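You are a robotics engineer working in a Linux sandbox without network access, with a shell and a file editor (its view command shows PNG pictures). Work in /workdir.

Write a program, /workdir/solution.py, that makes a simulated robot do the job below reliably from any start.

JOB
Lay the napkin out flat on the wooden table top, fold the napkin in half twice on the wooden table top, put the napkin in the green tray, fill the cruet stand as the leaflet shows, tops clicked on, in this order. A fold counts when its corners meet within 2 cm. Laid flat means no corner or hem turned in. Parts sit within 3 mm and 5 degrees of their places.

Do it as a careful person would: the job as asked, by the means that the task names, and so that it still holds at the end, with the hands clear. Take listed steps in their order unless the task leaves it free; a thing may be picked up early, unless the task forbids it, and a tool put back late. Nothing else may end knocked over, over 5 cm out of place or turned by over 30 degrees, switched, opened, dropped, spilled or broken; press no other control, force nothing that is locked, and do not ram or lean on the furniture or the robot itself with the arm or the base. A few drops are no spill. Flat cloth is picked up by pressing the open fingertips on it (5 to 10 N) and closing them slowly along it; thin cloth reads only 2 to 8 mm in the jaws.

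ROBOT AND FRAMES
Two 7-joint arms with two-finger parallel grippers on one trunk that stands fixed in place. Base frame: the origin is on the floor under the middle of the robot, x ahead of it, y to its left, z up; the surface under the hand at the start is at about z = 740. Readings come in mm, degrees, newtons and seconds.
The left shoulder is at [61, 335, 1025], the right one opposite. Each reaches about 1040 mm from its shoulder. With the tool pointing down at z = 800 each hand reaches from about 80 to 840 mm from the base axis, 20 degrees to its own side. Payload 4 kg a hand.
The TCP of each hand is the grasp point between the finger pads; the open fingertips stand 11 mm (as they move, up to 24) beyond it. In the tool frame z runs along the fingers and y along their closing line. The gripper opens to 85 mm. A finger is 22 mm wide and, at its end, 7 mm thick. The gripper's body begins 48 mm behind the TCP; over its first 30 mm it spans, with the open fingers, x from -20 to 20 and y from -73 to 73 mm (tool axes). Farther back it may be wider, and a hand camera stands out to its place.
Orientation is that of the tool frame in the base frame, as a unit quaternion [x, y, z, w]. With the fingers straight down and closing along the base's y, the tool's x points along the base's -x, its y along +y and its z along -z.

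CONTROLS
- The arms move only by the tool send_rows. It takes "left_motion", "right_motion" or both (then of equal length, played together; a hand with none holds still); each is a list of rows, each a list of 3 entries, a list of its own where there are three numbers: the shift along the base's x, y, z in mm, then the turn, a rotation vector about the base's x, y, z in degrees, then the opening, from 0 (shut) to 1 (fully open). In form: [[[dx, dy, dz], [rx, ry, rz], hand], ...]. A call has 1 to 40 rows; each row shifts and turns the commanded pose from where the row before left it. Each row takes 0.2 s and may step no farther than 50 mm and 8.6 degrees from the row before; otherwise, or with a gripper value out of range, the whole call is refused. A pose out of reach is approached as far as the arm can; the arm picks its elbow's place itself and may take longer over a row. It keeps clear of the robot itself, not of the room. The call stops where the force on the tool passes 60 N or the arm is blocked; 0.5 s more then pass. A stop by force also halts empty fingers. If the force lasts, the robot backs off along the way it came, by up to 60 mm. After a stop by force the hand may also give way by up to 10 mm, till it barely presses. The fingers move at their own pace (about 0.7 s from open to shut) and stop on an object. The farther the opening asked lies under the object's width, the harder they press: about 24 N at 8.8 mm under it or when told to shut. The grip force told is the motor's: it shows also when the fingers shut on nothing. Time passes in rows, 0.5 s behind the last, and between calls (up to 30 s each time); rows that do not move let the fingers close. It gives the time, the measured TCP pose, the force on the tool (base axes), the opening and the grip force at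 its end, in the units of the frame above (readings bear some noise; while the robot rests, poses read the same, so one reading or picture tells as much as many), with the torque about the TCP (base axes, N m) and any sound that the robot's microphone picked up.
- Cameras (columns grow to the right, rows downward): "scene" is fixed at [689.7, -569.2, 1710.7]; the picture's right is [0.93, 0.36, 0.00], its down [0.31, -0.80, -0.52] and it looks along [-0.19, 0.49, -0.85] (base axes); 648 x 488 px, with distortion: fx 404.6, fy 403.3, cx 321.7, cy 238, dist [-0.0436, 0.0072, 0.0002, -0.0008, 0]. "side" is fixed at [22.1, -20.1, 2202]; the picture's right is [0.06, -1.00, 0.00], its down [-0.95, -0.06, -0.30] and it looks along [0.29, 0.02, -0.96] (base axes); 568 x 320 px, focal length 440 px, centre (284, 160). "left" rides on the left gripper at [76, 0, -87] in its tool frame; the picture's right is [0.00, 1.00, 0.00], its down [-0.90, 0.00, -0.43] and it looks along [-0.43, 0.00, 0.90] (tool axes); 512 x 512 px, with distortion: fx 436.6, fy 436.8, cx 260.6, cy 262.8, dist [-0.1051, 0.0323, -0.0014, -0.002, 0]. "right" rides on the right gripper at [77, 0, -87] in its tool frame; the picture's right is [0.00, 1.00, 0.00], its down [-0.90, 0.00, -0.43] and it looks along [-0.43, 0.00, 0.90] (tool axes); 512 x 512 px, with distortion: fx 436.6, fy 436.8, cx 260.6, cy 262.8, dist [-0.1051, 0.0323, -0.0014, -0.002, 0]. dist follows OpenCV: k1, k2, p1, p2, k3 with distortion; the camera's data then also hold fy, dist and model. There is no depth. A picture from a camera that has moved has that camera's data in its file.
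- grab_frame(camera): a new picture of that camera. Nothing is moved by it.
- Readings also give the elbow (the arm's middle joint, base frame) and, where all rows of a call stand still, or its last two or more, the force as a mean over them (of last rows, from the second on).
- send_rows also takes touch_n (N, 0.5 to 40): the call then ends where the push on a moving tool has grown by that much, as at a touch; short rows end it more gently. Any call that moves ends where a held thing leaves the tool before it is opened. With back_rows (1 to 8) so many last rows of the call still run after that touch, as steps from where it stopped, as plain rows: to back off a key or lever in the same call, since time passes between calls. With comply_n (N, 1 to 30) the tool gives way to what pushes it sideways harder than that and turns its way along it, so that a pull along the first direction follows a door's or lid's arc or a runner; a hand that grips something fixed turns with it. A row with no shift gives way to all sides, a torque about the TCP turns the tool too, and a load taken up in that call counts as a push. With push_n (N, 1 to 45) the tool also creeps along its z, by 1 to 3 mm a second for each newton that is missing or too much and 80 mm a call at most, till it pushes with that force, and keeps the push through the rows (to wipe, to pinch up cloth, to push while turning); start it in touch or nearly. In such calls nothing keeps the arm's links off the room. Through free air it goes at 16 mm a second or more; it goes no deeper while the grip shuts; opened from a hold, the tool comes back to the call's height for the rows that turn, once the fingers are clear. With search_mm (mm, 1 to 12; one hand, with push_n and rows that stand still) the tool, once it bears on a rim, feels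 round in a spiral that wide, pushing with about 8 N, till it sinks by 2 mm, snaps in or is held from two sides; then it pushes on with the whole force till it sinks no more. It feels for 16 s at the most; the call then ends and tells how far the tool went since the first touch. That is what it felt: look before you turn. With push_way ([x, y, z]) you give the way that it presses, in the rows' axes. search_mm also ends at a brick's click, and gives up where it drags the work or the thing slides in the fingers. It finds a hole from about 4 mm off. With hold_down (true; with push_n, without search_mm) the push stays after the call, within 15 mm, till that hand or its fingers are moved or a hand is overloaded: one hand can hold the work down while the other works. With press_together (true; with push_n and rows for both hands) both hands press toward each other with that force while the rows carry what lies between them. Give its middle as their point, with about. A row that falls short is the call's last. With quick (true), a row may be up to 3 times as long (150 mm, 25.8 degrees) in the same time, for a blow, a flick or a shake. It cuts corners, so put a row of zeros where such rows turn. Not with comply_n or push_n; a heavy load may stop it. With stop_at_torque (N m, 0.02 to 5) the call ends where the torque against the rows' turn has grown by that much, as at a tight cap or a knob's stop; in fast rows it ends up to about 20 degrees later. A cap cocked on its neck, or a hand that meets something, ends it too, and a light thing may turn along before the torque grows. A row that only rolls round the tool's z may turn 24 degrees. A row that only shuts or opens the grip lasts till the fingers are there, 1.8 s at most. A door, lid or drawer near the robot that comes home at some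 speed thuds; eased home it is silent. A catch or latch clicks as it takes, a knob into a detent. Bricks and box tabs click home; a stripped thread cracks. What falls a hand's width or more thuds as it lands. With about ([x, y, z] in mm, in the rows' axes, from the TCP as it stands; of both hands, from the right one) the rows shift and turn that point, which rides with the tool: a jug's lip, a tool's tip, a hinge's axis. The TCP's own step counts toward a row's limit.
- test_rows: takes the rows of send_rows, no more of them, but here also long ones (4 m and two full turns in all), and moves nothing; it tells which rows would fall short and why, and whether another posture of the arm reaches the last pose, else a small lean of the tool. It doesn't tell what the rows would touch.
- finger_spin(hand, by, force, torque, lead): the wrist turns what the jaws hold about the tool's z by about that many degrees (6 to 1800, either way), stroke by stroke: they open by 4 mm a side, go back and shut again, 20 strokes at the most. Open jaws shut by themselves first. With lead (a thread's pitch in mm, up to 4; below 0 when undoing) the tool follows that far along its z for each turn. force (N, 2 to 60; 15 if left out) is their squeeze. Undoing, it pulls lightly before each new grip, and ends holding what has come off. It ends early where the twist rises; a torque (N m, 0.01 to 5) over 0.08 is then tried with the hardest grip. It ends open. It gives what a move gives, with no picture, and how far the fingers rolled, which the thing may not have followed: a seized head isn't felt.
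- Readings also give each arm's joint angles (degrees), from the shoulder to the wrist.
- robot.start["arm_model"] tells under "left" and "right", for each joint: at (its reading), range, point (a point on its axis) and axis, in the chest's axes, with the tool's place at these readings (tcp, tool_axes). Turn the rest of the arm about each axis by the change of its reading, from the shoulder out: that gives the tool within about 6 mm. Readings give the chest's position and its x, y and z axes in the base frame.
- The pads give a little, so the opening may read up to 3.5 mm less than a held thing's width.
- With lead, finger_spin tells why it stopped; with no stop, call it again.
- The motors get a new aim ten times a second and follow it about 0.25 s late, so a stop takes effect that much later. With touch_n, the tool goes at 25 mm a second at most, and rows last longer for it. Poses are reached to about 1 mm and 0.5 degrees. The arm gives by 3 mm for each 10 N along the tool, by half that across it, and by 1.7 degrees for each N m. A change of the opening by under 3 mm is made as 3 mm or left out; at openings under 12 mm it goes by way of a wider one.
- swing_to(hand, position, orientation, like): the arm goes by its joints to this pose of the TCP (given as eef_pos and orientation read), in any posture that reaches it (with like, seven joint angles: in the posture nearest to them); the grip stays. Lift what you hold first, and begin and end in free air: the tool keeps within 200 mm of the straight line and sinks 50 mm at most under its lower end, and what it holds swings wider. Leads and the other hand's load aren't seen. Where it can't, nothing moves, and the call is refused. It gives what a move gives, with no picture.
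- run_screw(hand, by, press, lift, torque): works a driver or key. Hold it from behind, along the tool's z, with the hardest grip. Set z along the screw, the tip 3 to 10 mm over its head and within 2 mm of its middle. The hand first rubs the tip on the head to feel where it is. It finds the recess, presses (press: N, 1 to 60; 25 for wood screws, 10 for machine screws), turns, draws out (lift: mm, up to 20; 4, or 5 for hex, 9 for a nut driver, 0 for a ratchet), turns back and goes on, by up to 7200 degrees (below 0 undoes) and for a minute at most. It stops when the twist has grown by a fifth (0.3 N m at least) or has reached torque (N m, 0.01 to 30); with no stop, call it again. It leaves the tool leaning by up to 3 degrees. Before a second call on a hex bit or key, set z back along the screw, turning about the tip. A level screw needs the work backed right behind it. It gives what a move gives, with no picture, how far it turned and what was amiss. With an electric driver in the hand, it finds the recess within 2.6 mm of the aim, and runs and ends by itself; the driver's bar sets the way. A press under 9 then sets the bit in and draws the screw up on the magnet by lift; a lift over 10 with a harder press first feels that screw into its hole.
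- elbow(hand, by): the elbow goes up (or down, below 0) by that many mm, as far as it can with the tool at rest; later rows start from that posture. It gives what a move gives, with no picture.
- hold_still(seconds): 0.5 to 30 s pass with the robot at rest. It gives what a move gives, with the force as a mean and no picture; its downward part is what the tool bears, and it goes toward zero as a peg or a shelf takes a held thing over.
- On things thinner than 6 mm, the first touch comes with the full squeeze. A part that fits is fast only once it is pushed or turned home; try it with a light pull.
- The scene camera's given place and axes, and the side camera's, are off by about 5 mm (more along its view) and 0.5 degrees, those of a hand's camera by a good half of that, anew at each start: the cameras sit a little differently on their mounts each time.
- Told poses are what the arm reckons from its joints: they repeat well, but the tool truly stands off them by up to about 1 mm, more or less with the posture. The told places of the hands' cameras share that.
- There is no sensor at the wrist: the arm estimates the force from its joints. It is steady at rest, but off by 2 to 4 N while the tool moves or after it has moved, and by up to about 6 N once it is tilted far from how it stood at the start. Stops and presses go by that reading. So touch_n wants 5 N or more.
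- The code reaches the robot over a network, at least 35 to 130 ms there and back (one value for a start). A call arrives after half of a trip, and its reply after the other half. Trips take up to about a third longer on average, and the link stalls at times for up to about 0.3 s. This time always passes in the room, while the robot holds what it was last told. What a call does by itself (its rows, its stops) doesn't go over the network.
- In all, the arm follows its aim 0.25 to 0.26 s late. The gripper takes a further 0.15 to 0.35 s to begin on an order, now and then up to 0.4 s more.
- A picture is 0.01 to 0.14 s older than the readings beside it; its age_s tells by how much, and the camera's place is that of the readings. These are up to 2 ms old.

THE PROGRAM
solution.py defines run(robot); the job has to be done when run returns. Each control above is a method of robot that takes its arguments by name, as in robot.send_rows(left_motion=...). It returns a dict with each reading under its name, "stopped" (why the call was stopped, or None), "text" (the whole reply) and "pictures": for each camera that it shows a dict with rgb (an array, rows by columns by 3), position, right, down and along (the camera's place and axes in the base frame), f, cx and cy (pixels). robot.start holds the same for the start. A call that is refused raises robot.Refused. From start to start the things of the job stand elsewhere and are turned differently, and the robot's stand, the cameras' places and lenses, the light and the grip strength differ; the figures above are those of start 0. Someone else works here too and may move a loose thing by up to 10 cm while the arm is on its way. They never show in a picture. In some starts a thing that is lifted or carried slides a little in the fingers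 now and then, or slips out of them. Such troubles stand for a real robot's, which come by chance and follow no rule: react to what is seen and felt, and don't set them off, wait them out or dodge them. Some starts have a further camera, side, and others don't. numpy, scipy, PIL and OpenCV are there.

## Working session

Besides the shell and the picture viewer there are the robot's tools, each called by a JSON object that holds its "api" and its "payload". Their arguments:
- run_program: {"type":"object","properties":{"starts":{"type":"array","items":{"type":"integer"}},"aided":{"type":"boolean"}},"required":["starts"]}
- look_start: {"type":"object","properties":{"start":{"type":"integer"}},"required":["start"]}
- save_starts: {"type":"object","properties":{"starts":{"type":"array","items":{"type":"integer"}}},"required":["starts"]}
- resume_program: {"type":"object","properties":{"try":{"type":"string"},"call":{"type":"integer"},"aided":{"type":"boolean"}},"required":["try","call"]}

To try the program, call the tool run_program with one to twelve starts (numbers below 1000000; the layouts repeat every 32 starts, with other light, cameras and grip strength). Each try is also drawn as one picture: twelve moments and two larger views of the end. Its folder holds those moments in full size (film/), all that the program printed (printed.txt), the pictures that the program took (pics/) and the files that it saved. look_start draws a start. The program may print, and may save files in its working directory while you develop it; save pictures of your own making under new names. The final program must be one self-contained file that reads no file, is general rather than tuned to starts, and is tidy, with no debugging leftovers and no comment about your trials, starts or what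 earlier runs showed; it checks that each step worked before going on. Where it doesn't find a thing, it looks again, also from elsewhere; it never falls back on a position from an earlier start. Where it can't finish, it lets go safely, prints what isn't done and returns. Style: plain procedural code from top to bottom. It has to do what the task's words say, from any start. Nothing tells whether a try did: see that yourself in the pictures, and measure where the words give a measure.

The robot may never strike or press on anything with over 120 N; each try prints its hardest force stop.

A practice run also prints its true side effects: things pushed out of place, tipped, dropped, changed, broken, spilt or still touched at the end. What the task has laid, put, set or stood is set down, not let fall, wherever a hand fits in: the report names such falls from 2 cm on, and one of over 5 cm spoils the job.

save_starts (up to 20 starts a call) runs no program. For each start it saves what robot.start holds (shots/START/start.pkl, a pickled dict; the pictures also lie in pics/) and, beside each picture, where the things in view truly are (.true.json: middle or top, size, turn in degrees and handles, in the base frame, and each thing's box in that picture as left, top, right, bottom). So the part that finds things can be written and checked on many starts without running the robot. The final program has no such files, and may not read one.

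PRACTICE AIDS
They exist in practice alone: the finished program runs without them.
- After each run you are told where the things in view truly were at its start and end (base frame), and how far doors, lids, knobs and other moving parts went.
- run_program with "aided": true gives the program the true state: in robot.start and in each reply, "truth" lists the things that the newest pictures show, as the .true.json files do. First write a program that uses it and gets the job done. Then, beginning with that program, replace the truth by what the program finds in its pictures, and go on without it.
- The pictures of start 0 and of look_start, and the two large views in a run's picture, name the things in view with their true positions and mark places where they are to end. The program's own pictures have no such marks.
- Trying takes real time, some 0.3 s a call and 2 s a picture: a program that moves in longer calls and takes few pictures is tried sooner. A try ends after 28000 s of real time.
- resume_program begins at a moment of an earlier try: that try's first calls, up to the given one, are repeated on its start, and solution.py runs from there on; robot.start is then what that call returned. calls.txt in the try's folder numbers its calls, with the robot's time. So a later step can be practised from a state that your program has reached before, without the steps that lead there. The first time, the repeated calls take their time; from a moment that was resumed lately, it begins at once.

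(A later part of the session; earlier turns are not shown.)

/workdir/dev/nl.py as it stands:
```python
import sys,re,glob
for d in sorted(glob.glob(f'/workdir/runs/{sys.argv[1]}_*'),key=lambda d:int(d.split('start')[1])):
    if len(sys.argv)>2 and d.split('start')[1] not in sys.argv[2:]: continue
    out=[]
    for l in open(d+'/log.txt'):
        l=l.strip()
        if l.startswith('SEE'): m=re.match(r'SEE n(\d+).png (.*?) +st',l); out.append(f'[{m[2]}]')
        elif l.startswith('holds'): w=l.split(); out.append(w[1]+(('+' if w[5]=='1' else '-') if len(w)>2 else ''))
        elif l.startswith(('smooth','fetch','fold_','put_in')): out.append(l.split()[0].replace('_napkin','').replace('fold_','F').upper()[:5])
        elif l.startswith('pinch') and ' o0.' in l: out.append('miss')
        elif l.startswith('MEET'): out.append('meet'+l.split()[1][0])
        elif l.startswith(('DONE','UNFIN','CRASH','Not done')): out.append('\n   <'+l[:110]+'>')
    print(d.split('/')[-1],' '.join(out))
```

```bash
cd /workdir; cat dev/x10.py; cat dev/xlib.py; cat dev/story.py; cat dev/zoom.py; python3 dev/nl.py 063 | cut -c1-200 | head -150
```

```text
def run(robot):
    xinit(robot); napkin_traces(); globals().update(MOST_FOLDS=1)
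    f=choose_holds
    def capped(*a):
        if state['reply']['clock']>CAP: raise Unfinished('time cap')
        return f(*a)
    globals()['choose_holds']=capped
    before('comb_out',lambda:tips('pre',('left','right'))); after('comb_out',lambda:tips('combed',('left','right')))
    before('fold_second',lambda:peek('strip',('right',))); after('take_loose_corners',lambda:peek('taken',('right',)))
    if guarded(first_look) and guarded(clear_work_area): guarded(do_napkin)
CAP=330


import time, json, traceback
LOG=open('log.txt','w'); JL=open('joints.txt','w')
np.set_printoptions(suppress=True,linewidth=170,precision=1)
def log(*a):
    print(*a,file=LOG,flush=True)
X={'n':0,'calls':0,'truth':{},'tag':''}
class Spy:
    def __init__(s,robot): s.r=robot; s.start=robot.start; s.Refused=robot.Refused
    def __getattr__(s,name):
        def call(**k):
            r=getattr(s.r,name)(**k); X['calls']+=1
            if 'right_eef_pos' in r: print(X['calls'],name,r['clock'],*(f"{h[0]} {np.round(r[h+'_eef_pos'])} {np.round(r[h+'_joint angles'])}" for h in HANDS),file=JL,flush=True)
            if name=='grab_frame':
                X['n']+=1; h=k['camera']; p=r['pictures'][h]; f=f"x{X['n']:03d}_{X['tag']}"; X['file']=f
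                cv2.imwrite(f+'.png',p['rgb'][:,:,::-1]); d={a:(v.tolist() if hasattr(v,'tolist') else v) for a,v in p.items() if a!='rgb'}
                if h in HANDS: d.update(hand=h,tcp=position(h).tolist(),axes=orientation(h).tolist(),opening=opening(h))
                d['truth']=X['last']=r.get('truth') or []; json.dump(d,open(f+'.json','w'))
            elif name=='send_rows':
                hs=[h for h in HANDS if h+'_motion' in k]; o={a:v for a,v in k.items() if 'motion' not in a}
                extra=[l for l in r['text'].split('\n') if l.startswith(('heard','the right tool','the left tool')) or 'short' in l]
                if o or r['stopped'] or extra or X.get('all') or (len(k[hs[0]+'_motion'])==1 and not any(k[hs[0]+'_motion'][0][0])):
                    log(f"    c{X['calls']} t{r['clock']:.0f}",*(f"{h[0]}{np.array(r[h+'_eef_pos'])} F{np.array(r[h+'_contact_force']).round()} o{r[h+'_opening']}" for h in hs),o or '',(r['stopped'] or '').split(':',1)[-1][:46],[e[:130] for e in extra] or '',reading(hs[0],'joint angles').round() if 'short' in r['text'] else '')
            elif name=='test_rows' and 'fall short' in r['text']: log('    test:',r['text'][:170].replace('\n',' ').replace('(1 is at the shoulder)',''),reading([h for h in HANDS if h+'_motion' in k][0],'joint angles').round())
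            elif name=='elbow': log('    elbow',reading(k['hand'],'joint angles').round(),'->',np.round(r[k['hand']+'_joint angles']))
            return r
        return call
def true_of(name):
    return [t for t in X.get('last',[]) if t['name']=={'pourer':'pourer','top':'shaker top'}.get(KINDS.get(name),{'stand':'cruet stand'}.get(name,name))]
def short(a):
    if isinstance(a,dict): return a.get('name','{}')
    if isinstance(a,(float,np.floating)): return f'{a:.0f}'
    return a if isinstance(a,(str,int,bool)) else ''
def trace(name,after=None):
    f=globals()[name]
    def g(*a,**k):
        old=X['tag']; X['tag']=(name+'-'+str(short(a[0]) if a else '')).replace(' ','-').strip('-')
        if not after: log(f"{name} {' '.join(str(short(x)) for x in a)} c{X['calls']} t{state['reply']['clock']:.0f}")
        try: r=f(*a,**k)
        except Lost: log('  LOST in',name); raise
        finally: X['tag']=old
        if after: after(r,*a)
        return r
    g.__name__=name; globals()[name]=g
def a_locate(r,name,yaw):
    s=state[name]; c=s['foot']+s['axis']*height_of(name)/2; T=true_of(name); t=min(T,key=lambda t:distance(t['centre'],c)) if T else None
    log('  locate',name,X['file'][:4],c.round(),f"tilt {tilt_of(s['axis']):.0f} to {heading(s['axis']):.0f} s{s['score']:.2f}",*(('err',c-t['centre'],'tilt',t['tilt']) if t else ()))
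def a_stand(r,yaw,*a):
    s=state['stand']; T=true_of('stand')
    log('  stand',X['file'][:4],s['foot'].round(),f"s{s['score']:.2f}",*(('err',s['foot']+13*UP-T[0]['centre'],round(wrap(s['yaw']-T[0]['yaw'],90),1)) if T else ()))
    if not a and state['placed']:
        n=state['placed'][-1]; c=seat_of(n)+UP*height_of(n)/2; T=true_of(n)
        if T: t=min(T,key=lambda t:distance(t['centre'],c)); log('  PLACED',n,'true-seat',t['centre']-c,'tilt',t['tilt'])
def a_take(r,name,up): log('  took',name,*(('foot',r['foot'],'pitch',round(np.degrees(np.arctan2(r['axis'][0],-r['axis'][2]))),'gf',state['reply']['right_gripper_force']) if r else ('NONE',)))
def xinit(robot):
    state.update(robot=Spy(robot),reply=robot.start,cameras={},placed=[],clicks=0,random=np.random.default_rng(0),grip={h:(85.0 if robot.start[h+'_opening']>80 else 0.0 if robot.start[h+'_opening']<9 else robot.start[h+'_opening']) for h in HANDS})
    for n in('survey','set_aside','lay_ready','recover','mount','park_stand','fit_in','press_home','first_look'): trace(n)
    trace('locate',a_locate); trace('locate_stand',a_stand); trace('take',a_take); trace('sits_in_place',lambda r,n:log('  sits',n,r)); before('let_go',lambda:'held' in state and 'stand' in state and log('  depth',round(foot_height(state['held'])-seat_of(state['held']['name'])[2],1))); X['t0']=time.time()
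def guarded(f,*a):
    try: f(*a); log('DONE',f.__name__,f"t{state['reply']['clock']:.0f} real {time.time()-X['t0']:.0f}"); return True
    except Unfinished as e: log('UNFINISHED',f.__name__,e)
    except Exception: log('CRASH',traceback.format_exc()[-900:])

def plan_png(shape,tag,marks=()):
    p=shape['picture']; o=np.arange(-200,200,1.0); mid=(shape['outline'].min(0)+shape['outline'].max(0))/2; P=np.stack(np.meshgrid(mid[0]-o,mid[1]-o,[741.],indexing='ij'),-1)[:,:,0]
    im=cv2.remap(p['rgb'][:,:,::-1].copy(),project(p,P).astype(np.float32),None,cv2.INTER_CUBIC); px=lambda q:(int(round(mid[1]-q[1]+200)),int(round(mid[0]-q[0]+200)))
    for q in shape['outline'][::5]: cv2.circle(im,px(q),0,(255,255,0),-1)
    for i,q in enumerate(shape['truth'].get('own_corners',[])): cv2.putText(im,str(i),px(q),0,0.45,(255,0,0),2); cv2.circle(im,px(q),2,(255,0,0),-1)
    for a,b,col in marks: cv2.line(im,px(a),px(b),col,2)
    cv2.putText(im,tag,(4,392),0,0.6,(0,255,255),2); cv2.imwrite(shape['file'],im)
def a_see(shape,*a):
    T=true_of('napkin'); t=shape['truth']=T[0] if T else {}; c,sides,stray=as_rectangle(shape); shape['file']='n'+X['file'][1:4]+'.png'; X['shape']=shape
    C=np.array(t.get('own_corners',np.zeros((4,3)))); d=lambda i,j:round(distance(C[i],C[j])); D=sorted(d(i,j) for i in range(4) for j in range(i))
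    shape['tag']=f"{t.get('lies_open')} "+(f"gap {D[-1]}" if D[-1]<60 else f"gaps {D[0]},{D[1]}" if D[1]<60 else '')+f" st{stray:.0f}"; plan_png(shape,shape['tag'])
    log('  SEE',shape['file'],shape['tag'],'sides',sides.round(),'z',C[:,2]-740,'top',t.get('top_z'),'mid',c.mean(0).round())
def a_pinch(r,poses,width,*a):
    log('  pinch',width,*(f"{h[0]} yaw {yaw_and_lean(p[1])[0]:.0f} lean {np.linalg.norm(yaw_and_lean(p[1])[1]):.0f} o{opening(h)}" for h,p in poses.items()))
    if 'shape' in X: plan_png(X['shape'],X['shape']['tag'],[((p[0]+p[1][:,2]*24-p[1][:,1]*width/2),(p[0]+p[1][:,2]*24+p[1][:,1]*width/2),(0,255,0) if h=='left' else (255,0,255)) for h,p in poses.items()])
def a_corners(r,shape):
    C=np.array(X['shape']['truth'].get('own_corners',np.zeros((4,3))))[:,:2]
    log('  corners',*(f"{a['worth']:.2f}/{b['worth']:.2f}{a['red']}:{np.argmin(D)}@{D.min():.0f}".replace(', ','') for a,b in r if a['red'] and max(a['worth'],b['worth'])>0 for D in [np.linalg.norm(C-(a['point']-37*a['along']-15*a['inward']),axis=1)]),'hems',sum(not a['red'] and a['worth']>0.2 for a,b in r))
def a_relief(r,s,p):
    o=np.arange(-200,200,1.0); mid=(s['outline'].min(0)+s['outline'].max(0))/2; P=np.stack(np.meshgrid(mid[0]-o,mid[1]-o,indexing='ij'),-1)
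    im=cv2.applyColorMap(np.clip((sample(s['relief'],(P-s['origin'])[...,::-1]/2)+2)*10,0,255).astype(np.uint8),cv2.COLORMAP_TURBO)
    M=np.zeros((400,400),np.uint8); cv2.fillPoly(M,[np.round((mid-s['outline']+200)[:,::-1]).astype(np.int32)],1); im[M==0]=0; cv2.imwrite('h'+s['file'][1:],im)
def tips(tag,cams=('scene',)):
    for c in cams: X['tag']=tag+'-'+c; state['robot'].grab_frame(camera=c)
    if not true_of('napkin'): return log('  TIP',tag,'unseen')
    C=np.array(true_of('napkin')[0]['own_corners']); out=[]
    for h in HANDS:
        t=fingertips(h); k=int(np.argmin(np.linalg.norm(C-t,axis=1))); d=C[k]-t
        out.append(f"{h[0]}{k} out {d[1]*SIDE[h]:.0f} x {d[0]:.0f} z{C[k][2]-740:.0f} o{opening(h)} |")
    log('  TIP',tag,X['file'][:4],*out)
def a_lay(r,start,end,floor,hang,angle,span,turns):
    log('  laid',start.round(),end.round(),f'span {span:.0f}',*(f"{h[0]} o{opening(h)} err {np.linalg.norm(position(h)-pair_at(end,floor+6,angle,span,turns)[h][0]):.0f}" for h in turns))
    pass
def napkin_traces():
    for n in('spread','smooth','fetch_napkin','fold_first','fold_second','put_in_tray','uncover_stand','slide_pressed'): trace(n)
    trace('see_napkin',a_see); trace('pinch_up',a_pinch); trace('possible_holds',a_corners); trace('add_relief',a_relief); trace('lay_down',a_lay); trace('corners_meet',a_meet)
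    trace('choose_holds',lambda r,*a:log('  holds',r and ''.join('C' if h['red'] else 'a' for h in r['holds'].values())+f" span {r['span']:.0f} way {r['way']} angle {r['angle']:.0f} final {share_a_hem(*r['holds'].values())} worth {[round(h['worth'],2) for h in r['holds'].values()]}"))
    trace('locate_tray',lambda r:log('  tray',state['tray']))
def a_meet(r,shape,loose=0):
    c=np.roll(as_rectangle(shape)[0],-loose,axis=0); L=shape['outline'][np.linalg.norm(shape['outline']-c[0],axis=1)<60]; o=heading(c[0]-c[2])
    log('  MEET',bool(r),shape['tag'],[round(distance(*L[np.argmax(L@direction(o+np.array([-a,a])),axis=0)])) for a in (27,31,35)] if len(L) else '',(np.array(shape['truth'].get('own_corners',np.zeros((4,3))))-[0,0,740]).astype(int).tolist())

def resumed(robot,board,tray,leaflet):
    r=robot.hold_still(seconds=0.5); robot.start.update({k:v for k,v in r.items() if k not in robot.start})
    robot.start.setdefault('arm_model',{'left':{'axis':[[0,0,-1]]*7,'tool_axes':[[0,0,-1]]*3},'right':{'axis':[[0,0,1]]*7,'tool_axes':[[0,0,-1]]*3}})
    xinit(robot); napkin_traces(); state['reply']=r
    for k,v in (('board',board),('tray',tray),('leaflet',leaflet)): state[k]={'foot':np.array([v[0],v[1],740.]),'yaw':v[2]}
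def peek(tag,cams=('scene',)):
    for c in cams: X['tag']=tag+'-'+c; state['robot'].grab_frame(camera=c)
    T=true_of('napkin')
    if T: C=np.array(T[0]['own_corners']); log('  PEEK',tag,X['file'][:4],(C-[0,0,740]).astype(int).tolist(),'top',T[0]['top_z'],[opening(h) for h in HANDS])
def before(name,f):
    g=globals()[name]; globals()[name]=lambda *a,**k:(f(),g(*a,**k))[1]
def after(name,f):
    g=globals()[name]; globals()[name]=lambda *a,**k:(g(*a,**k),f())[0]
import sys,glob,cv2,numpy as np,os
# story.py RUN SCALE START[:from[:to]] ... [h]
run,scale=sys.argv[1],float(sys.argv[2]); H='h' in sys.argv; rows=[]
for a in sys.argv[3:]:
    if a=='h': continue
    p=a.split(':'); F=sorted(glob.glob(f'/workdir/runs/{run}_start{p[0]}/n*.png')); F=F[int(p[1]) if len(p)>1 else 0:int(p[2]) if len(p)>2 else None]
    row=[]; hs=[]
    for f in F:
        im=cv2.imread(f); cv2.putText(im,p[0]+' '+f[-8:-4],(4,16),0,0.55,(0,255,255),2); row.append(im)
        h=f[:-8]+'h'+f[-7:]; hs.append(cv2.imread(h) if os.path.exists(h) else im*0)
    rows.append(row)
    if H: rows.append(hs)
n=max(map(len,rows)); im=np.vstack([np.hstack(r+[r[0]*0]*(n-len(r))) for r in rows]); cv2.imwrite('/workdir/view/a.png',cv2.resize(im,None,fx=scale,fy=scale,interpolation=cv2.INTER_AREA))
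# zoom.py HALF file:x:y ...  plan view at 4 px/mm with a 10 mm grid
import sys; sys.path.insert(0,'/workdir/dev')
exec(open('/workdir/dev/v.py').read())
half=float(sys.argv[1]); ims=[]
for a in sys.argv[2:]:
    g,x,y=a.split(':'); f=sorted(glob.glob('/workdir/runs/'+g+'*.png'))[0]; p=raw(f); p={k:np.array(v) if isinstance(v,list) and k!='truth' else v for k,v in p.items()}
    o=np.linspace(-half,half,440); P=np.stack(np.meshgrid(float(x)-o,float(y)-o,[745.],indexing='ij'),-1)[:,:,0]
    im=cv2.remap(p['rgb'][:,:,::-1].copy(),project(p,P).astype(np.float32),None,cv2.INTER_CUBIC); im=np.clip(im*(230/np.percentile(im,98)),0,255).astype(np.uint8)
    for u in np.arange(-half+10,half,10):
        for v in np.arange(-half+10,half,10): cv2.circle(im,(int((u+half)*220/half),int((v+half)*220/half)),3 if u==v==0 else 1,(255,0,0),-1)
    cv2.putText(im,a,(4,16),0,0.5,(0,255,255),2); ims.append(im)
cv2.imwrite('/workdir/view/a.png',np.hstack(ims))
063_start192 
   <DONE first_look t15 real 33> [0.32] [0.38] 
   <DONE clear_work_area t103 real 219> [0.38] CC+ [0.94] SMOOT [0.95] SMOOT [0.96] CC+ miss [0.96] SMOOT CC- [0.95] SMOOT [0.98] 
   <UNFINISHED do_napkin time cap>
063_start194 
   <DONE first_look t15 real 36> [0.35] 
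   <DONE clear_work_area t86 real 164> [0.35] None FETCH [0.31] None FETCH [0.38] CC- [0.89] SMOOT [0.92] SMOOT [0.94] SMOOT CC+ miss [0.81] SMOOT [0.83] SMOOT 
   <UNFINISHED do_napkin time cap>
063_start196 
   <DONE first_look t16 real 39> [0.28] 
   <DONE clear_work_area t78 real 162> [0.28] None FETCH [0.39] None FETCH [0.42] None FETCH [0.47] None FETCH [0.31] aC+ [0.3] None FETCH [0.31] 
   <UNFINISHED do_napkin time cap>
063_start197 
   <DONE first_look t14 real 30> [0.37] 
   <DONE clear_work_area t65 real 129> [0.37] Ca+ [0.92] SMOOT [0.92] CC+ [0.96] FFIRS 
   <UNFINISHED do_napkin the napkin could not be folded neatly and put in the tray>
063_start199 
   <DONE first_look t14 real 35> [0.36] 
   <DONE clear_work_area t64 real 137> [0.36] None FETCH [0.43] Ca- [0.58] CC+ [0.42] Ca+ [0.42] Ca+ [0.42] FETCH [0.28] None FETCH [0.24 gaps 41,59] 
   <UNFINISHED do_napkin time cap>
063_start204 
   <DONE first_look t16 real 35> [0.33] [0.33] [0.33] [0.33] 
   <DONE clear_work_area t166 real 339> [0.34] None FETCH [0.43] None FETCH [0.4] CC- [0.71] CC+ [0.93] SMOOT [0.96] 
   <UNFINISHED do_napkin time cap>
063_start206 
   <DONE first_look t15 real 34> [0.38] 
   <DONE clear_work_area t83 real 165> [0.38] CC+ [0.98] FFIRS FSECO [0.27 gap 13] meetT [0.27 gap 13] [0.27 gap 16] PUT_I [0.26 gap 19] meetT 
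   <DONE do_napkin t278 real 775>
063_start208 
   <DONE first_look t15 real 29> [0.37] [0.37] [0.37] [0.37] 
   <DONE clear_work_area t151 real 341> [0.62] CC+ [0.96] SMOOT CC- [0.98] FFIRS FSECO [0.26 gap 12] meetT [0.26 gap 12] [0.27 gap 22] PUT_I [0.24 gap 19] 
   <UNFINISHED do_napkin the napkin could not be folded neatly and put in the tray>
063_start209 
   <DONE first_look t15 real 30> [0.34] [0.34] [0.34] [0.34] 
   <DONE clear_work_area t151 real 308> [0.34] CC+ [0.8] CC+ [0.89] SMOOT [0.95] SMOOT CC+ miss [0.91] SMOOT [0.97] 
   <UNFINISHED do_napkin time cap>
063_start210 
   <DONE first_look t14 real 31> [0.38] [0.46] [0.46] [0.48] 
   <DONE clear_work_area t147 real 306> [0.49] aa+ [0.52] CC+ [0.73] CC- [0.94] SMOOT [0.97] 
   <UNFINISHED do_napkin time cap>
063_start216 
   <DONE first_look t14 real 31> [0.35] 
   <DONE clear_work_area t79 real 160> [0.35] CC+ [0.95] SMOOT [0.96] CC+ miss [0.97] CC- [0.99] FFIRS FSECO [0.26 gap 17] meetF 
   <UNFINISHED do_napkin the napkin could not be folded neatly and put in the tray>
063_start219 
   <DONE first_look t15 real 34> [0.27] [0.4] [0.52] [0.52] 
   <DONE clear_work_area t118 real 249> [0.52] aC+ [0.6] Ca- [0.7] aC+ miss [0.73] CC+ miss [0.82] SMOOT [0.86] SMOOT 
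   <UNFINISHED do_napkin time cap>
```

```bash
cd /workdir; sed -n 286,294p dev/p7_napkin.py; cat dev/p0_core.py; cat dev/p9_run.py
```

```text
def spread(plan):
    """Lifts the napkin by two places, draws it taut and lays it down again. False if the hands found no hold."""
    span, turns, way = plan["span"], plan["turns"], plan["way"]
    if not pinch(pair_at(plan["middle"], plan["z"], plan["angle"], span, turns), PINCH_WIDTH):
        return False
    (start, end), angle = laying_line(way), 90 + wrap(plan["angle"] - 90)
    level = {hand: np.array([plan["off"][hand] - 90, 0.0, 0.0]) for hand in HANDS}
import cv2
import numpy as np
from scipy import ndimage, optimize
from scipy.spatial.transform import Rotation

# All lengths are in mm and all angles in degrees, in the base frame.
HANDS = ("left", "right")
SHOULDER = {"left": np.array([61.0, 335.0, 1025.0]), "right": np.array([61.0, -335.0, 1025.0])}
UP = np.array([0.0, 0.0, 1.0])
FULL_OPENING = 85.0
CAMERA_IN_TOOL = np.array([76.5, 0.0, -87.0])
CAMERA_PITCH = 25.4
UPPER_ARM, FOREARM, TOOL_LENGTH = 420.8, 314.3, 310.0
ARM_REACH = (258.0, 716.0)

# What the program knows: the robot, its last reply, the grips asked for and all that was seen.
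state = {}


class Unfinished(Exception):
    """A step of the job could not be done."""


class Lost(Exception):
    """The hand missed a thing, or no longer has it."""


# ---------------------------------------------------------------- geometry

def unit(vector):
    vector = np.asarray(vector, float)
    return vector / max(np.linalg.norm(vector), 1e-9)


def heading(vector):
    return np.degrees(np.arctan2(vector[1], vector[0]))


def direction(angle):
    return np.array([np.cos(np.radians(angle)), np.sin(np.radians(angle))])


def wrap(angle, period=360.0):
    return (angle + period / 2) % period - period / 2


def at_height(xy, z):
    return np.array([xy[0], xy[1], z], float)


def distance(a, b):
    return float(np.linalg.norm(np.asarray(a)[:2] - np.asarray(b)[:2]))


def turn(rotation_vector):
    return Rotation.from_rotvec(rotation_vector, degrees=True).as_matrix()


def turn_between(first, second):
    return Rotation.from_matrix(second @ first.T).as_rotvec(degrees=True)


def tool_axes(yaw, lean=(0.0, 0.0)):
    """Fingers down with the camera on the side `yaw`, then tipped so that they point along `lean`."""
    return turn([lean[1], -lean[0], 0.0]) @ turn([0.0, 0.0, yaw]) @ np.diag([1.0, -1.0, -1.0])


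def yaw_and_lean(axes):
    lean = unit(axes[:2, 2]) * np.degrees(np.arccos(np.clip(-axes[2, 2], -1, 1)))
    return heading(turn([-lean[1], lean[0], 0.0]) @ axes[:, 0]), lean


def bearing(hand, point):
    """The yaw at which the wrist is in the middle of its range."""
    return heading(np.asarray(point)[:2] - SHOULDER[hand][:2])


def arm_shape(hand, point, axes):
    """The wrist's distance from the shoulder, and how far the upper arm leans out with the elbow at its highest."""
    wrist = point - TOOL_LENGTH * axes[:, 2] - SHOULDER[hand]
    reach = np.linalg.norm(wrist)
    spread = np.arccos(min((UPPER_ARM ** 2 + reach ** 2 - FOREARM ** 2) / (2 * UPPER_ARM * reach), 1.0))
    return reach, np.degrees(np.arccos(wrist[2] / reach) - spread)


def wrist_in_range(hand, point, axes, slack=0.0):
    """The upper arm has to stay leaning out: upright, it lets the shoulder wind round to its end stop."""
    reach, leaning = arm_shape(hand, point, axes)
    return ARM_REACH[0] - slack < reach < ARM_REACH[1] + slack and leaning > 10 - slack / 2


def comfortable(hand, point, axes):
    """Whether a pose lies well within the arm's range."""
    return wrist_in_range(hand, point, axes) and abs(wrap(yaw_and_lean(axes)[0] - bearing(hand, point))) <= 135


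def eased(hand, point, axes):
    """The pose with the fingers leaning as much farther out or in as the arm's reach asks."""
    outward = direction(bearing(hand, point))
    for angle in sorted(range(-45, 60, 3), key=abs):
        leaning = turn([outward[1] * angle, -outward[0] * angle, 0.0]) @ axes
        if wrist_in_range(hand, point, leaning):
            return point, leaning
    return point, axes


# ---------------------------------------------------------------- motion

def reading(hand, name):
    return np.array(state["reply"][f"{hand}_{name}"], float)


def position(hand):
    return reading(hand, "eef_pos")


def orientation(hand):
    return Rotation.from_quat(reading(hand, "orientation")).as_matrix()


def opening(hand):
    return float(reading(hand, "opening"))


def wound_yaw(hand):
    """The hand's yaw, with the full turn that its wrist stands in."""
    model = state["robot"].start["arm_model"][hand]
    sense = -np.sign(np.dot(model["axis"][6], model["tool_axes"][2]))
    rough = sense * reading(hand, "joint angles")[[4, 6]].sum() + bearing(hand, position(hand))
    return rough + wrap(yaw_and_lean(orientation(hand))[0] - rough)


def posture(hand, point, axes):
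    """A pose as six numbers that can be blended without passing the wrist's end stop."""
    yaw, lean = yaw_and_lean(axes)
    return np.r_[point, bearing(hand, point) + wrap(yaw - bearing(hand, point)), lean]


def route(stops, speed=45.0, origin=None):
    """Poses along straight lines through stops {hand: (point, axes)}, from an origin or from where the hands are."""
    here = {hand: posture(hand, *origin[hand]) if origin else
            np.r_[position(hand), wound_yaw(hand), yaw_and_lean(orientation(hand))[1]] for hand in stops[0]}
    paths = {hand: [] for hand in here}
    turn_rate = min(8.0, speed / 3 + 1)
    for stop in stops:
        steps = {hand: posture(hand, *pose) - here[hand] for hand, pose in stop.items()}
        count = int(max(max(np.linalg.norm(step[:3]) / speed, np.linalg.norm(step[3:]) / turn_rate)
                        for step in steps.values())) + 1
        for hand, step in steps.items():
            values = here[hand] + np.outer(np.arange(1, count + 1) / count, step)
            paths[hand] += [(value[:3], tool_axes(value[3], value[4:])) for value in values]
            here[hand] = values[-1]
    return paths


def path_to(goals, speed=45.0):
    return route([goals], speed)


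def rows_along(paths):
    motions = {}
    for hand, path in paths.items():
        poses = [(position(hand), orientation(hand))] + list(path)
        motions[f"{hand}_motion"] = [
            [(b[0] - a[0]).tolist(), turn_between(a[1], b[1]).tolist(), state["grip"][hand] / FULL_OPENING]
            for a, b in zip(poses, poses[1:])]
    return motions


def send(motions, **options):
    """Plays rows of any number; returns why they were stopped, or None."""
    for first in range(0, len(next(iter(motions.values()))), 40):
        part = {name: rows[first:first + 40] for name, rows in motions.items()}
        state["reply"] = state["robot"].send_rows(**part, **options)
        state["clicks"] += any(line.startswith("heard") and "snap" in line for line in state["reply"]["text"].splitlines())
        if state["reply"]["stopped"]:
            break
    return state["reply"]["stopped"]


def follow(paths, **options):
    return send(rows_along(paths), **options)


def move(hand, point, axes=None, speed=45.0, **options):
    axes = orientation(hand) if axes is None else axes
    return follow(path_to({hand: (np.asarray(point, float), axes)}, speed), **options)


def shift(hands, step, speed=45.0, **options):
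    return follow(path_to({hand: (position(hand) + step, orientation(hand)) for hand in hands}, speed), **options)


def stands_at(hand, point, axes):
    return np.linalg.norm(position(hand) - point) < 4 and np.linalg.norm(turn_between(orientation(hand), axes)) < 3


def raise_elbow(hand, droop=45.0):
    """Brings the elbow back up where it has sunk to one side."""
    highest = SHOULDER[hand][2] + UPPER_ARM * np.cos(np.radians(arm_shape(hand, position(hand), orientation(hand))[1]))
    if highest - reading(hand, "elbow")[2] > droop:
        state["reply"] = state["robot"].elbow(hand=hand, by=float(highest - reading(hand, "elbow")[2]))


def in_reach(paths):
    sparse = {hand: path[::-(len(path) // 40 + 1)][::-1] for hand, path in paths.items()}
    motions = rows_along(sparse)
    return "fall short" not in state["robot"].test_rows(**motions)["text"]


def set_grip(hands, widths, **options):
    """Takes the fingers through the given openings while the hands stand still."""
    still = [0.0, 0.0, 0.0]
    rows = [[still, still, float(width) / FULL_OPENING] for width in widths]
    state["grip"].update({hand: float(widths[-1]) for hand in hands})
    return send({f"{hand}_motion": rows for hand in hands}, **options)


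def fingertip_reach(width):
    """How far the fingertips stand beyond the TCP at an opening."""
    return float(np.interp(width, [0, 20, 35, 50, 65, 75, 85], [24.4, 24.2, 23.3, 21.5, 18.5, 15.4, 11.0]))


# ---------------------------------------------------------------- cameras

def project(picture, points):
    """Pixel places of points."""
    offset = np.asarray(points, float) - picture["position"]
    depth = np.maximum(offset @ picture["along"], 1.0)
    x = np.clip(offset @ picture["right"] / depth, -1.2, 1.2)
    y = np.clip(offset @ picture["down"] / depth, -1.2, 1.2)
    k1, k2, p1, p2, k3 = picture.get("dist", np.zeros(5))
    r = x * x + y * y
    scale = 1 + r * (k1 + r * (k2 + r * k3))
    return np.stack([picture["cx"] + picture["f"] * (x * scale + 2 * p1 * x * y + p2 * (r + 2 * x * x)),
                     picture["cy"] + picture.get("fy", picture["f"]) * (y * scale + p1 * (r + 2 * y * y) + 2 * p2 * x * y)], -1)


def sight_lines(picture, pixels):
    """Unit vectors from the camera through pixels."""
    matrix = np.array([[picture["f"], 0, picture["cx"]], [0, picture.get("fy", picture["f"]), picture["cy"]], [0, 0, 1]])
    flat = cv2.undistortPoints(np.asarray(pixels, float).reshape(-1, 1, 2), matrix,
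                               np.asarray(picture.get("dist", np.zeros(5)), float)).reshape(-1, 2)
    lines = np.outer(flat[:, 0], picture["right"]) + np.outer(flat[:, 1], picture["down"]) + picture["along"]
    return lines / np.linalg.norm(lines, axis=1, keepdims=True)


def on_level(picture, pixels, z):
    """Where the sight lines through pixels meet the level z."""
    lines = sight_lines(picture, pixels)
    return picture["position"] + lines * ((z - picture["position"][2]) / lines[:, 2:])


def looking_down(camera_point, yaw=0.0, lean=(0.0, 0.0)):
    """The hand's pose that puts its camera at a point, looking down but for `lean`."""
    axes = turn([lean[1], -lean[0], 0.0]) @ tool_axes(yaw, direction(yaw) * CAMERA_PITCH)
    return camera_point - axes @ CAMERA_IN_TOOL, axes


def run(robot):
    state.update(robot=robot, reply=robot.start, grip=dict.fromkeys(HANDS, FULL_OPENING), cameras={}, placed=[], clicks=0,
                 random=np.random.default_rng(0))
    if attempt("any of the job", first_look):
        attempt("clearing a place for the napkin", clear_work_area)
        attempt("the napkin", do_napkin)
        attempt("the cruet stand", fill_stand)
        for hand in HANDS:
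            rest(hand)
```

```bash
cd /workdir; python3 dev/story.py 063 0.75 192:2 209:4 210:4 216:1
```

```text
(no output)
```

View /workdir/view/a.png

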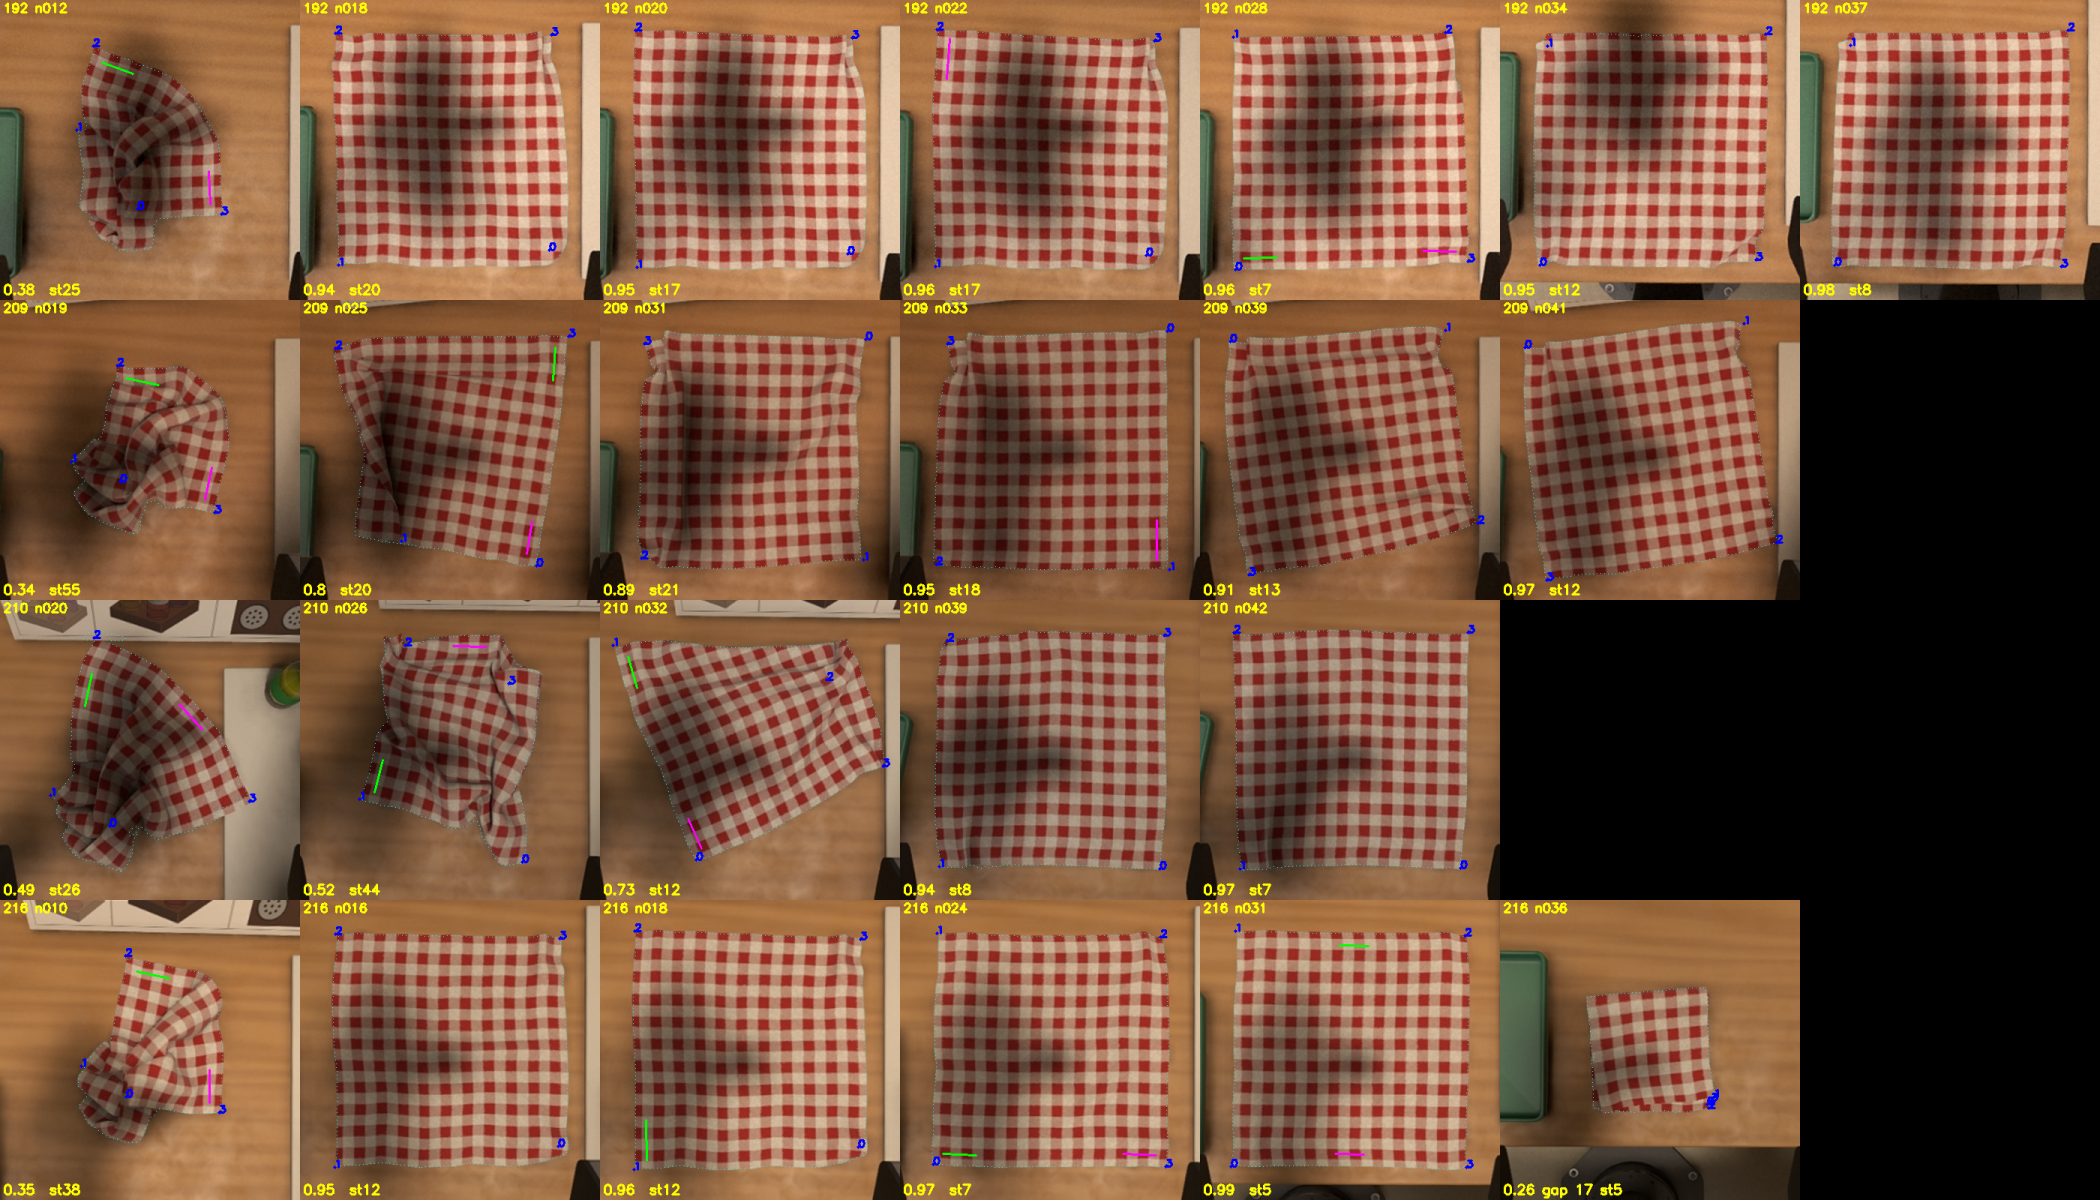

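```bash
cd /workdir; for s in 206 208 216 197; do echo "== $s"; awk '/^fold_first/{p=1} p' runs/063_start$s/log.txt | grep -vE '^    ' | cut -c1-230; done; grep -l 'MEET' runs/*/log.txt
```

```text
== 206
fold_first {} c101 t146
  pinch 38 l yaw 3 lean 0 o2.2 r yaw 3 lean 0 o2.2
  laid [ 470. -220.] [470.  45.] span 284 l o2.2 err 1 r o2.2 err 1
  PEEK strip x019 [[316, -95, 11], [319, -93, 1], [629, -93, 1], [626, -97, 2]] top 761.0 [2.2, 85.3]
fold_second  -0 c117 t177
  PEEK taken x020 [[318, -96, 11], [320, -93, 1], [597, -102, 26], [595, -100, 26]] top 866.0 [2.2, 2.2]
  SEE n021.png 0.27 gap 13 st7 sides [160. 158. 160. 161.] z [8. 1. 5. 4.] top 755.0 mid [379. -15.]
  MEET True 0.27 gap 13 st7 [15, 16, 17] [[308, -96, 8], [312, -94, 1], [318, -104, 5], [317, -101, 4]]
  tray {'foot': array([384. , 245.6, 740. ]), 'yaw': np.float64(-16.84021514386602), 'score': 1.1851109221567178}
  SEE n023.png 0.27 gap 13 st5 sides [160. 158. 159. 160.] z [8. 1. 5. 4.] top 755.0 mid [379. -15.]
slide_pressed   -55 85 c143 t243
  SEE n024.png 0.27 gap 16 st6 sides [163. 161. 157. 159.] z [9. 1. 4. 4.] top 756.0 mid [450. -25.]
put_in_tray {} c152 t256
  pinch 60 l yaw 9 lean 3 o2.9
  SEE n025.png 0.26 gap 19 st5 sides [161. 161. 164. 157.] z [16.  6.  9.  8.] top 762.0 mid [387. 248.]
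  MEET True 0.26 gap 19 st5 [6, 7, 8] [[451, 160, 16], [452, 157, 6], [456, 176, 9], [454, 172, 8]]
DONE do_napkin t278 real 775
== 208
fold_first {} c185 t256
  pinch 38 l yaw 3 lean 0 o2.0 r yaw 3 lean 0 o2.0
  laid [ 496. -167.] [496.  98.] span 286 l o2.0 err 1 r o2.0 err 0
  PEEK strip x036 [[341, -40, 1], [654, -43, 1], [653, -43, 2], [343, -43, 3]] top 762.0 [2.0, 85.2]
fold_second  0 c201 t290
  PEEK taken x037 [[343, -40, 1], [622, -52, 28], [622, -53, 35], [345, -44, 3]] top 865.0 [2.0, 2.4]
  SEE n038.png 0.26 gap 12 st5 sides [161. 160. 152. 157.] z [1. 4. 2. 1.] top 756.0 mid [410.  39.]
  MEET True 0.26 gap 12 st5 [14, 15, 26] [[333, -39, 1], [341, -44, 4], [331, -38, 2], [333, -42, 1]]
  tray {'foot': array([420.9, 278.5, 740. ]), 'yaw': np.float64(-1.324766606475635), 'score': 1.0504374464620292}
  SEE n040.png 0.26 gap 12 st4 sides [159. 160. 154. 156.] z [1. 4. 2. 1.] top 756.0 mid [408.  38.]
slide_pressed   -73 85 c228 t350
  SEE n041.png 0.27 gap 22 st5 sides [162. 158. 153. 156.] z [1. 4. 2. 1.] top 761.0 mid [546.  30.]
put_in_tray {} c237 t364
  pinch 60 l yaw 9 lean 3 o3.2
  SEE n042.png 0.24 gap 19 st9 sides [153. 156. 161. 152.] z [6. 9. 8. 7.] top 780.0 mid [389. 273.]
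UNFINISHED do_napkin the napkin could not be folded neatly and put in the tray
== 216
fold_first {} c177 t268
  pinch 38 l yaw -1 lean 6 o2.0 r yaw -1 lean 0 o2.0
  laid [ 546. -259.] [546.   6.] span 284 l o2.0 err 2 r o2.0 err 2
  PEEK strip x034 [[390, -131, 1], [705, -131, 1], [706, -129, 2], [397, -137, 2]] top 762.0 [2.0, 85.3]
fold_second  6 c193 t302
  PEEK taken x035 [[390, -131, 1], [672, -142, 28], [673, -145, 44], [397, -137, 2]] top 866.0 [2.0, 2.0]
  SEE n036.png 0.26 gap 17 st5 sides [165. 157. 154. 159.] z [1. 5. 1. 2.] top 761.0 mid [454. -56.]
  MEET False 0.26 gap 17 st5 [19, 19, 32] [[383, -132, 1], [393, -141, 5], [378, -134, 1], [388, -137, 2]]
UNFINISHED do_napkin the napkin could not be folded neatly and put in the tray
== 197
fold_first {} c125 t190
  pinch 38 l yaw 1 lean 0 o1.9 r yaw 1 lean 0 o1.9
  laid [ 470. -164.] [470. 101.] span 279 l o1.9 err 1 r o1.9 err 2
UNFINISHED do_napkin the napkin could not be folded neatly and put in the tray
runs/037_start107/log.txt
runs/037_start109/log.txt
runs/037_start112/log.txt
runs/037_start113/log.txt
runs/038_start134/log.txt
runs/038_start136/log.txt
runs/038_start138/log.txt
runs/038_start149/log.txt
runs/038_start152/log.txt
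runs/049_start149/log.txt
runs/050_start149/log.txt
runs/051_start149/log.txt
runs/052_start149/log.txt
runs/053_start149/log.txt
runs/054_start149/log.txt
runs/055_start149/log.txt
runs/056_start149/log.txt
runs/057_start149/log.txt
runs/058_start149/log.txt
runs/059_start149/log.txt
runs/061_start149/log.txt
runs/063_start206/log.txt
runs/063_start208/log.txt
runs/063_start216/log.txt
```

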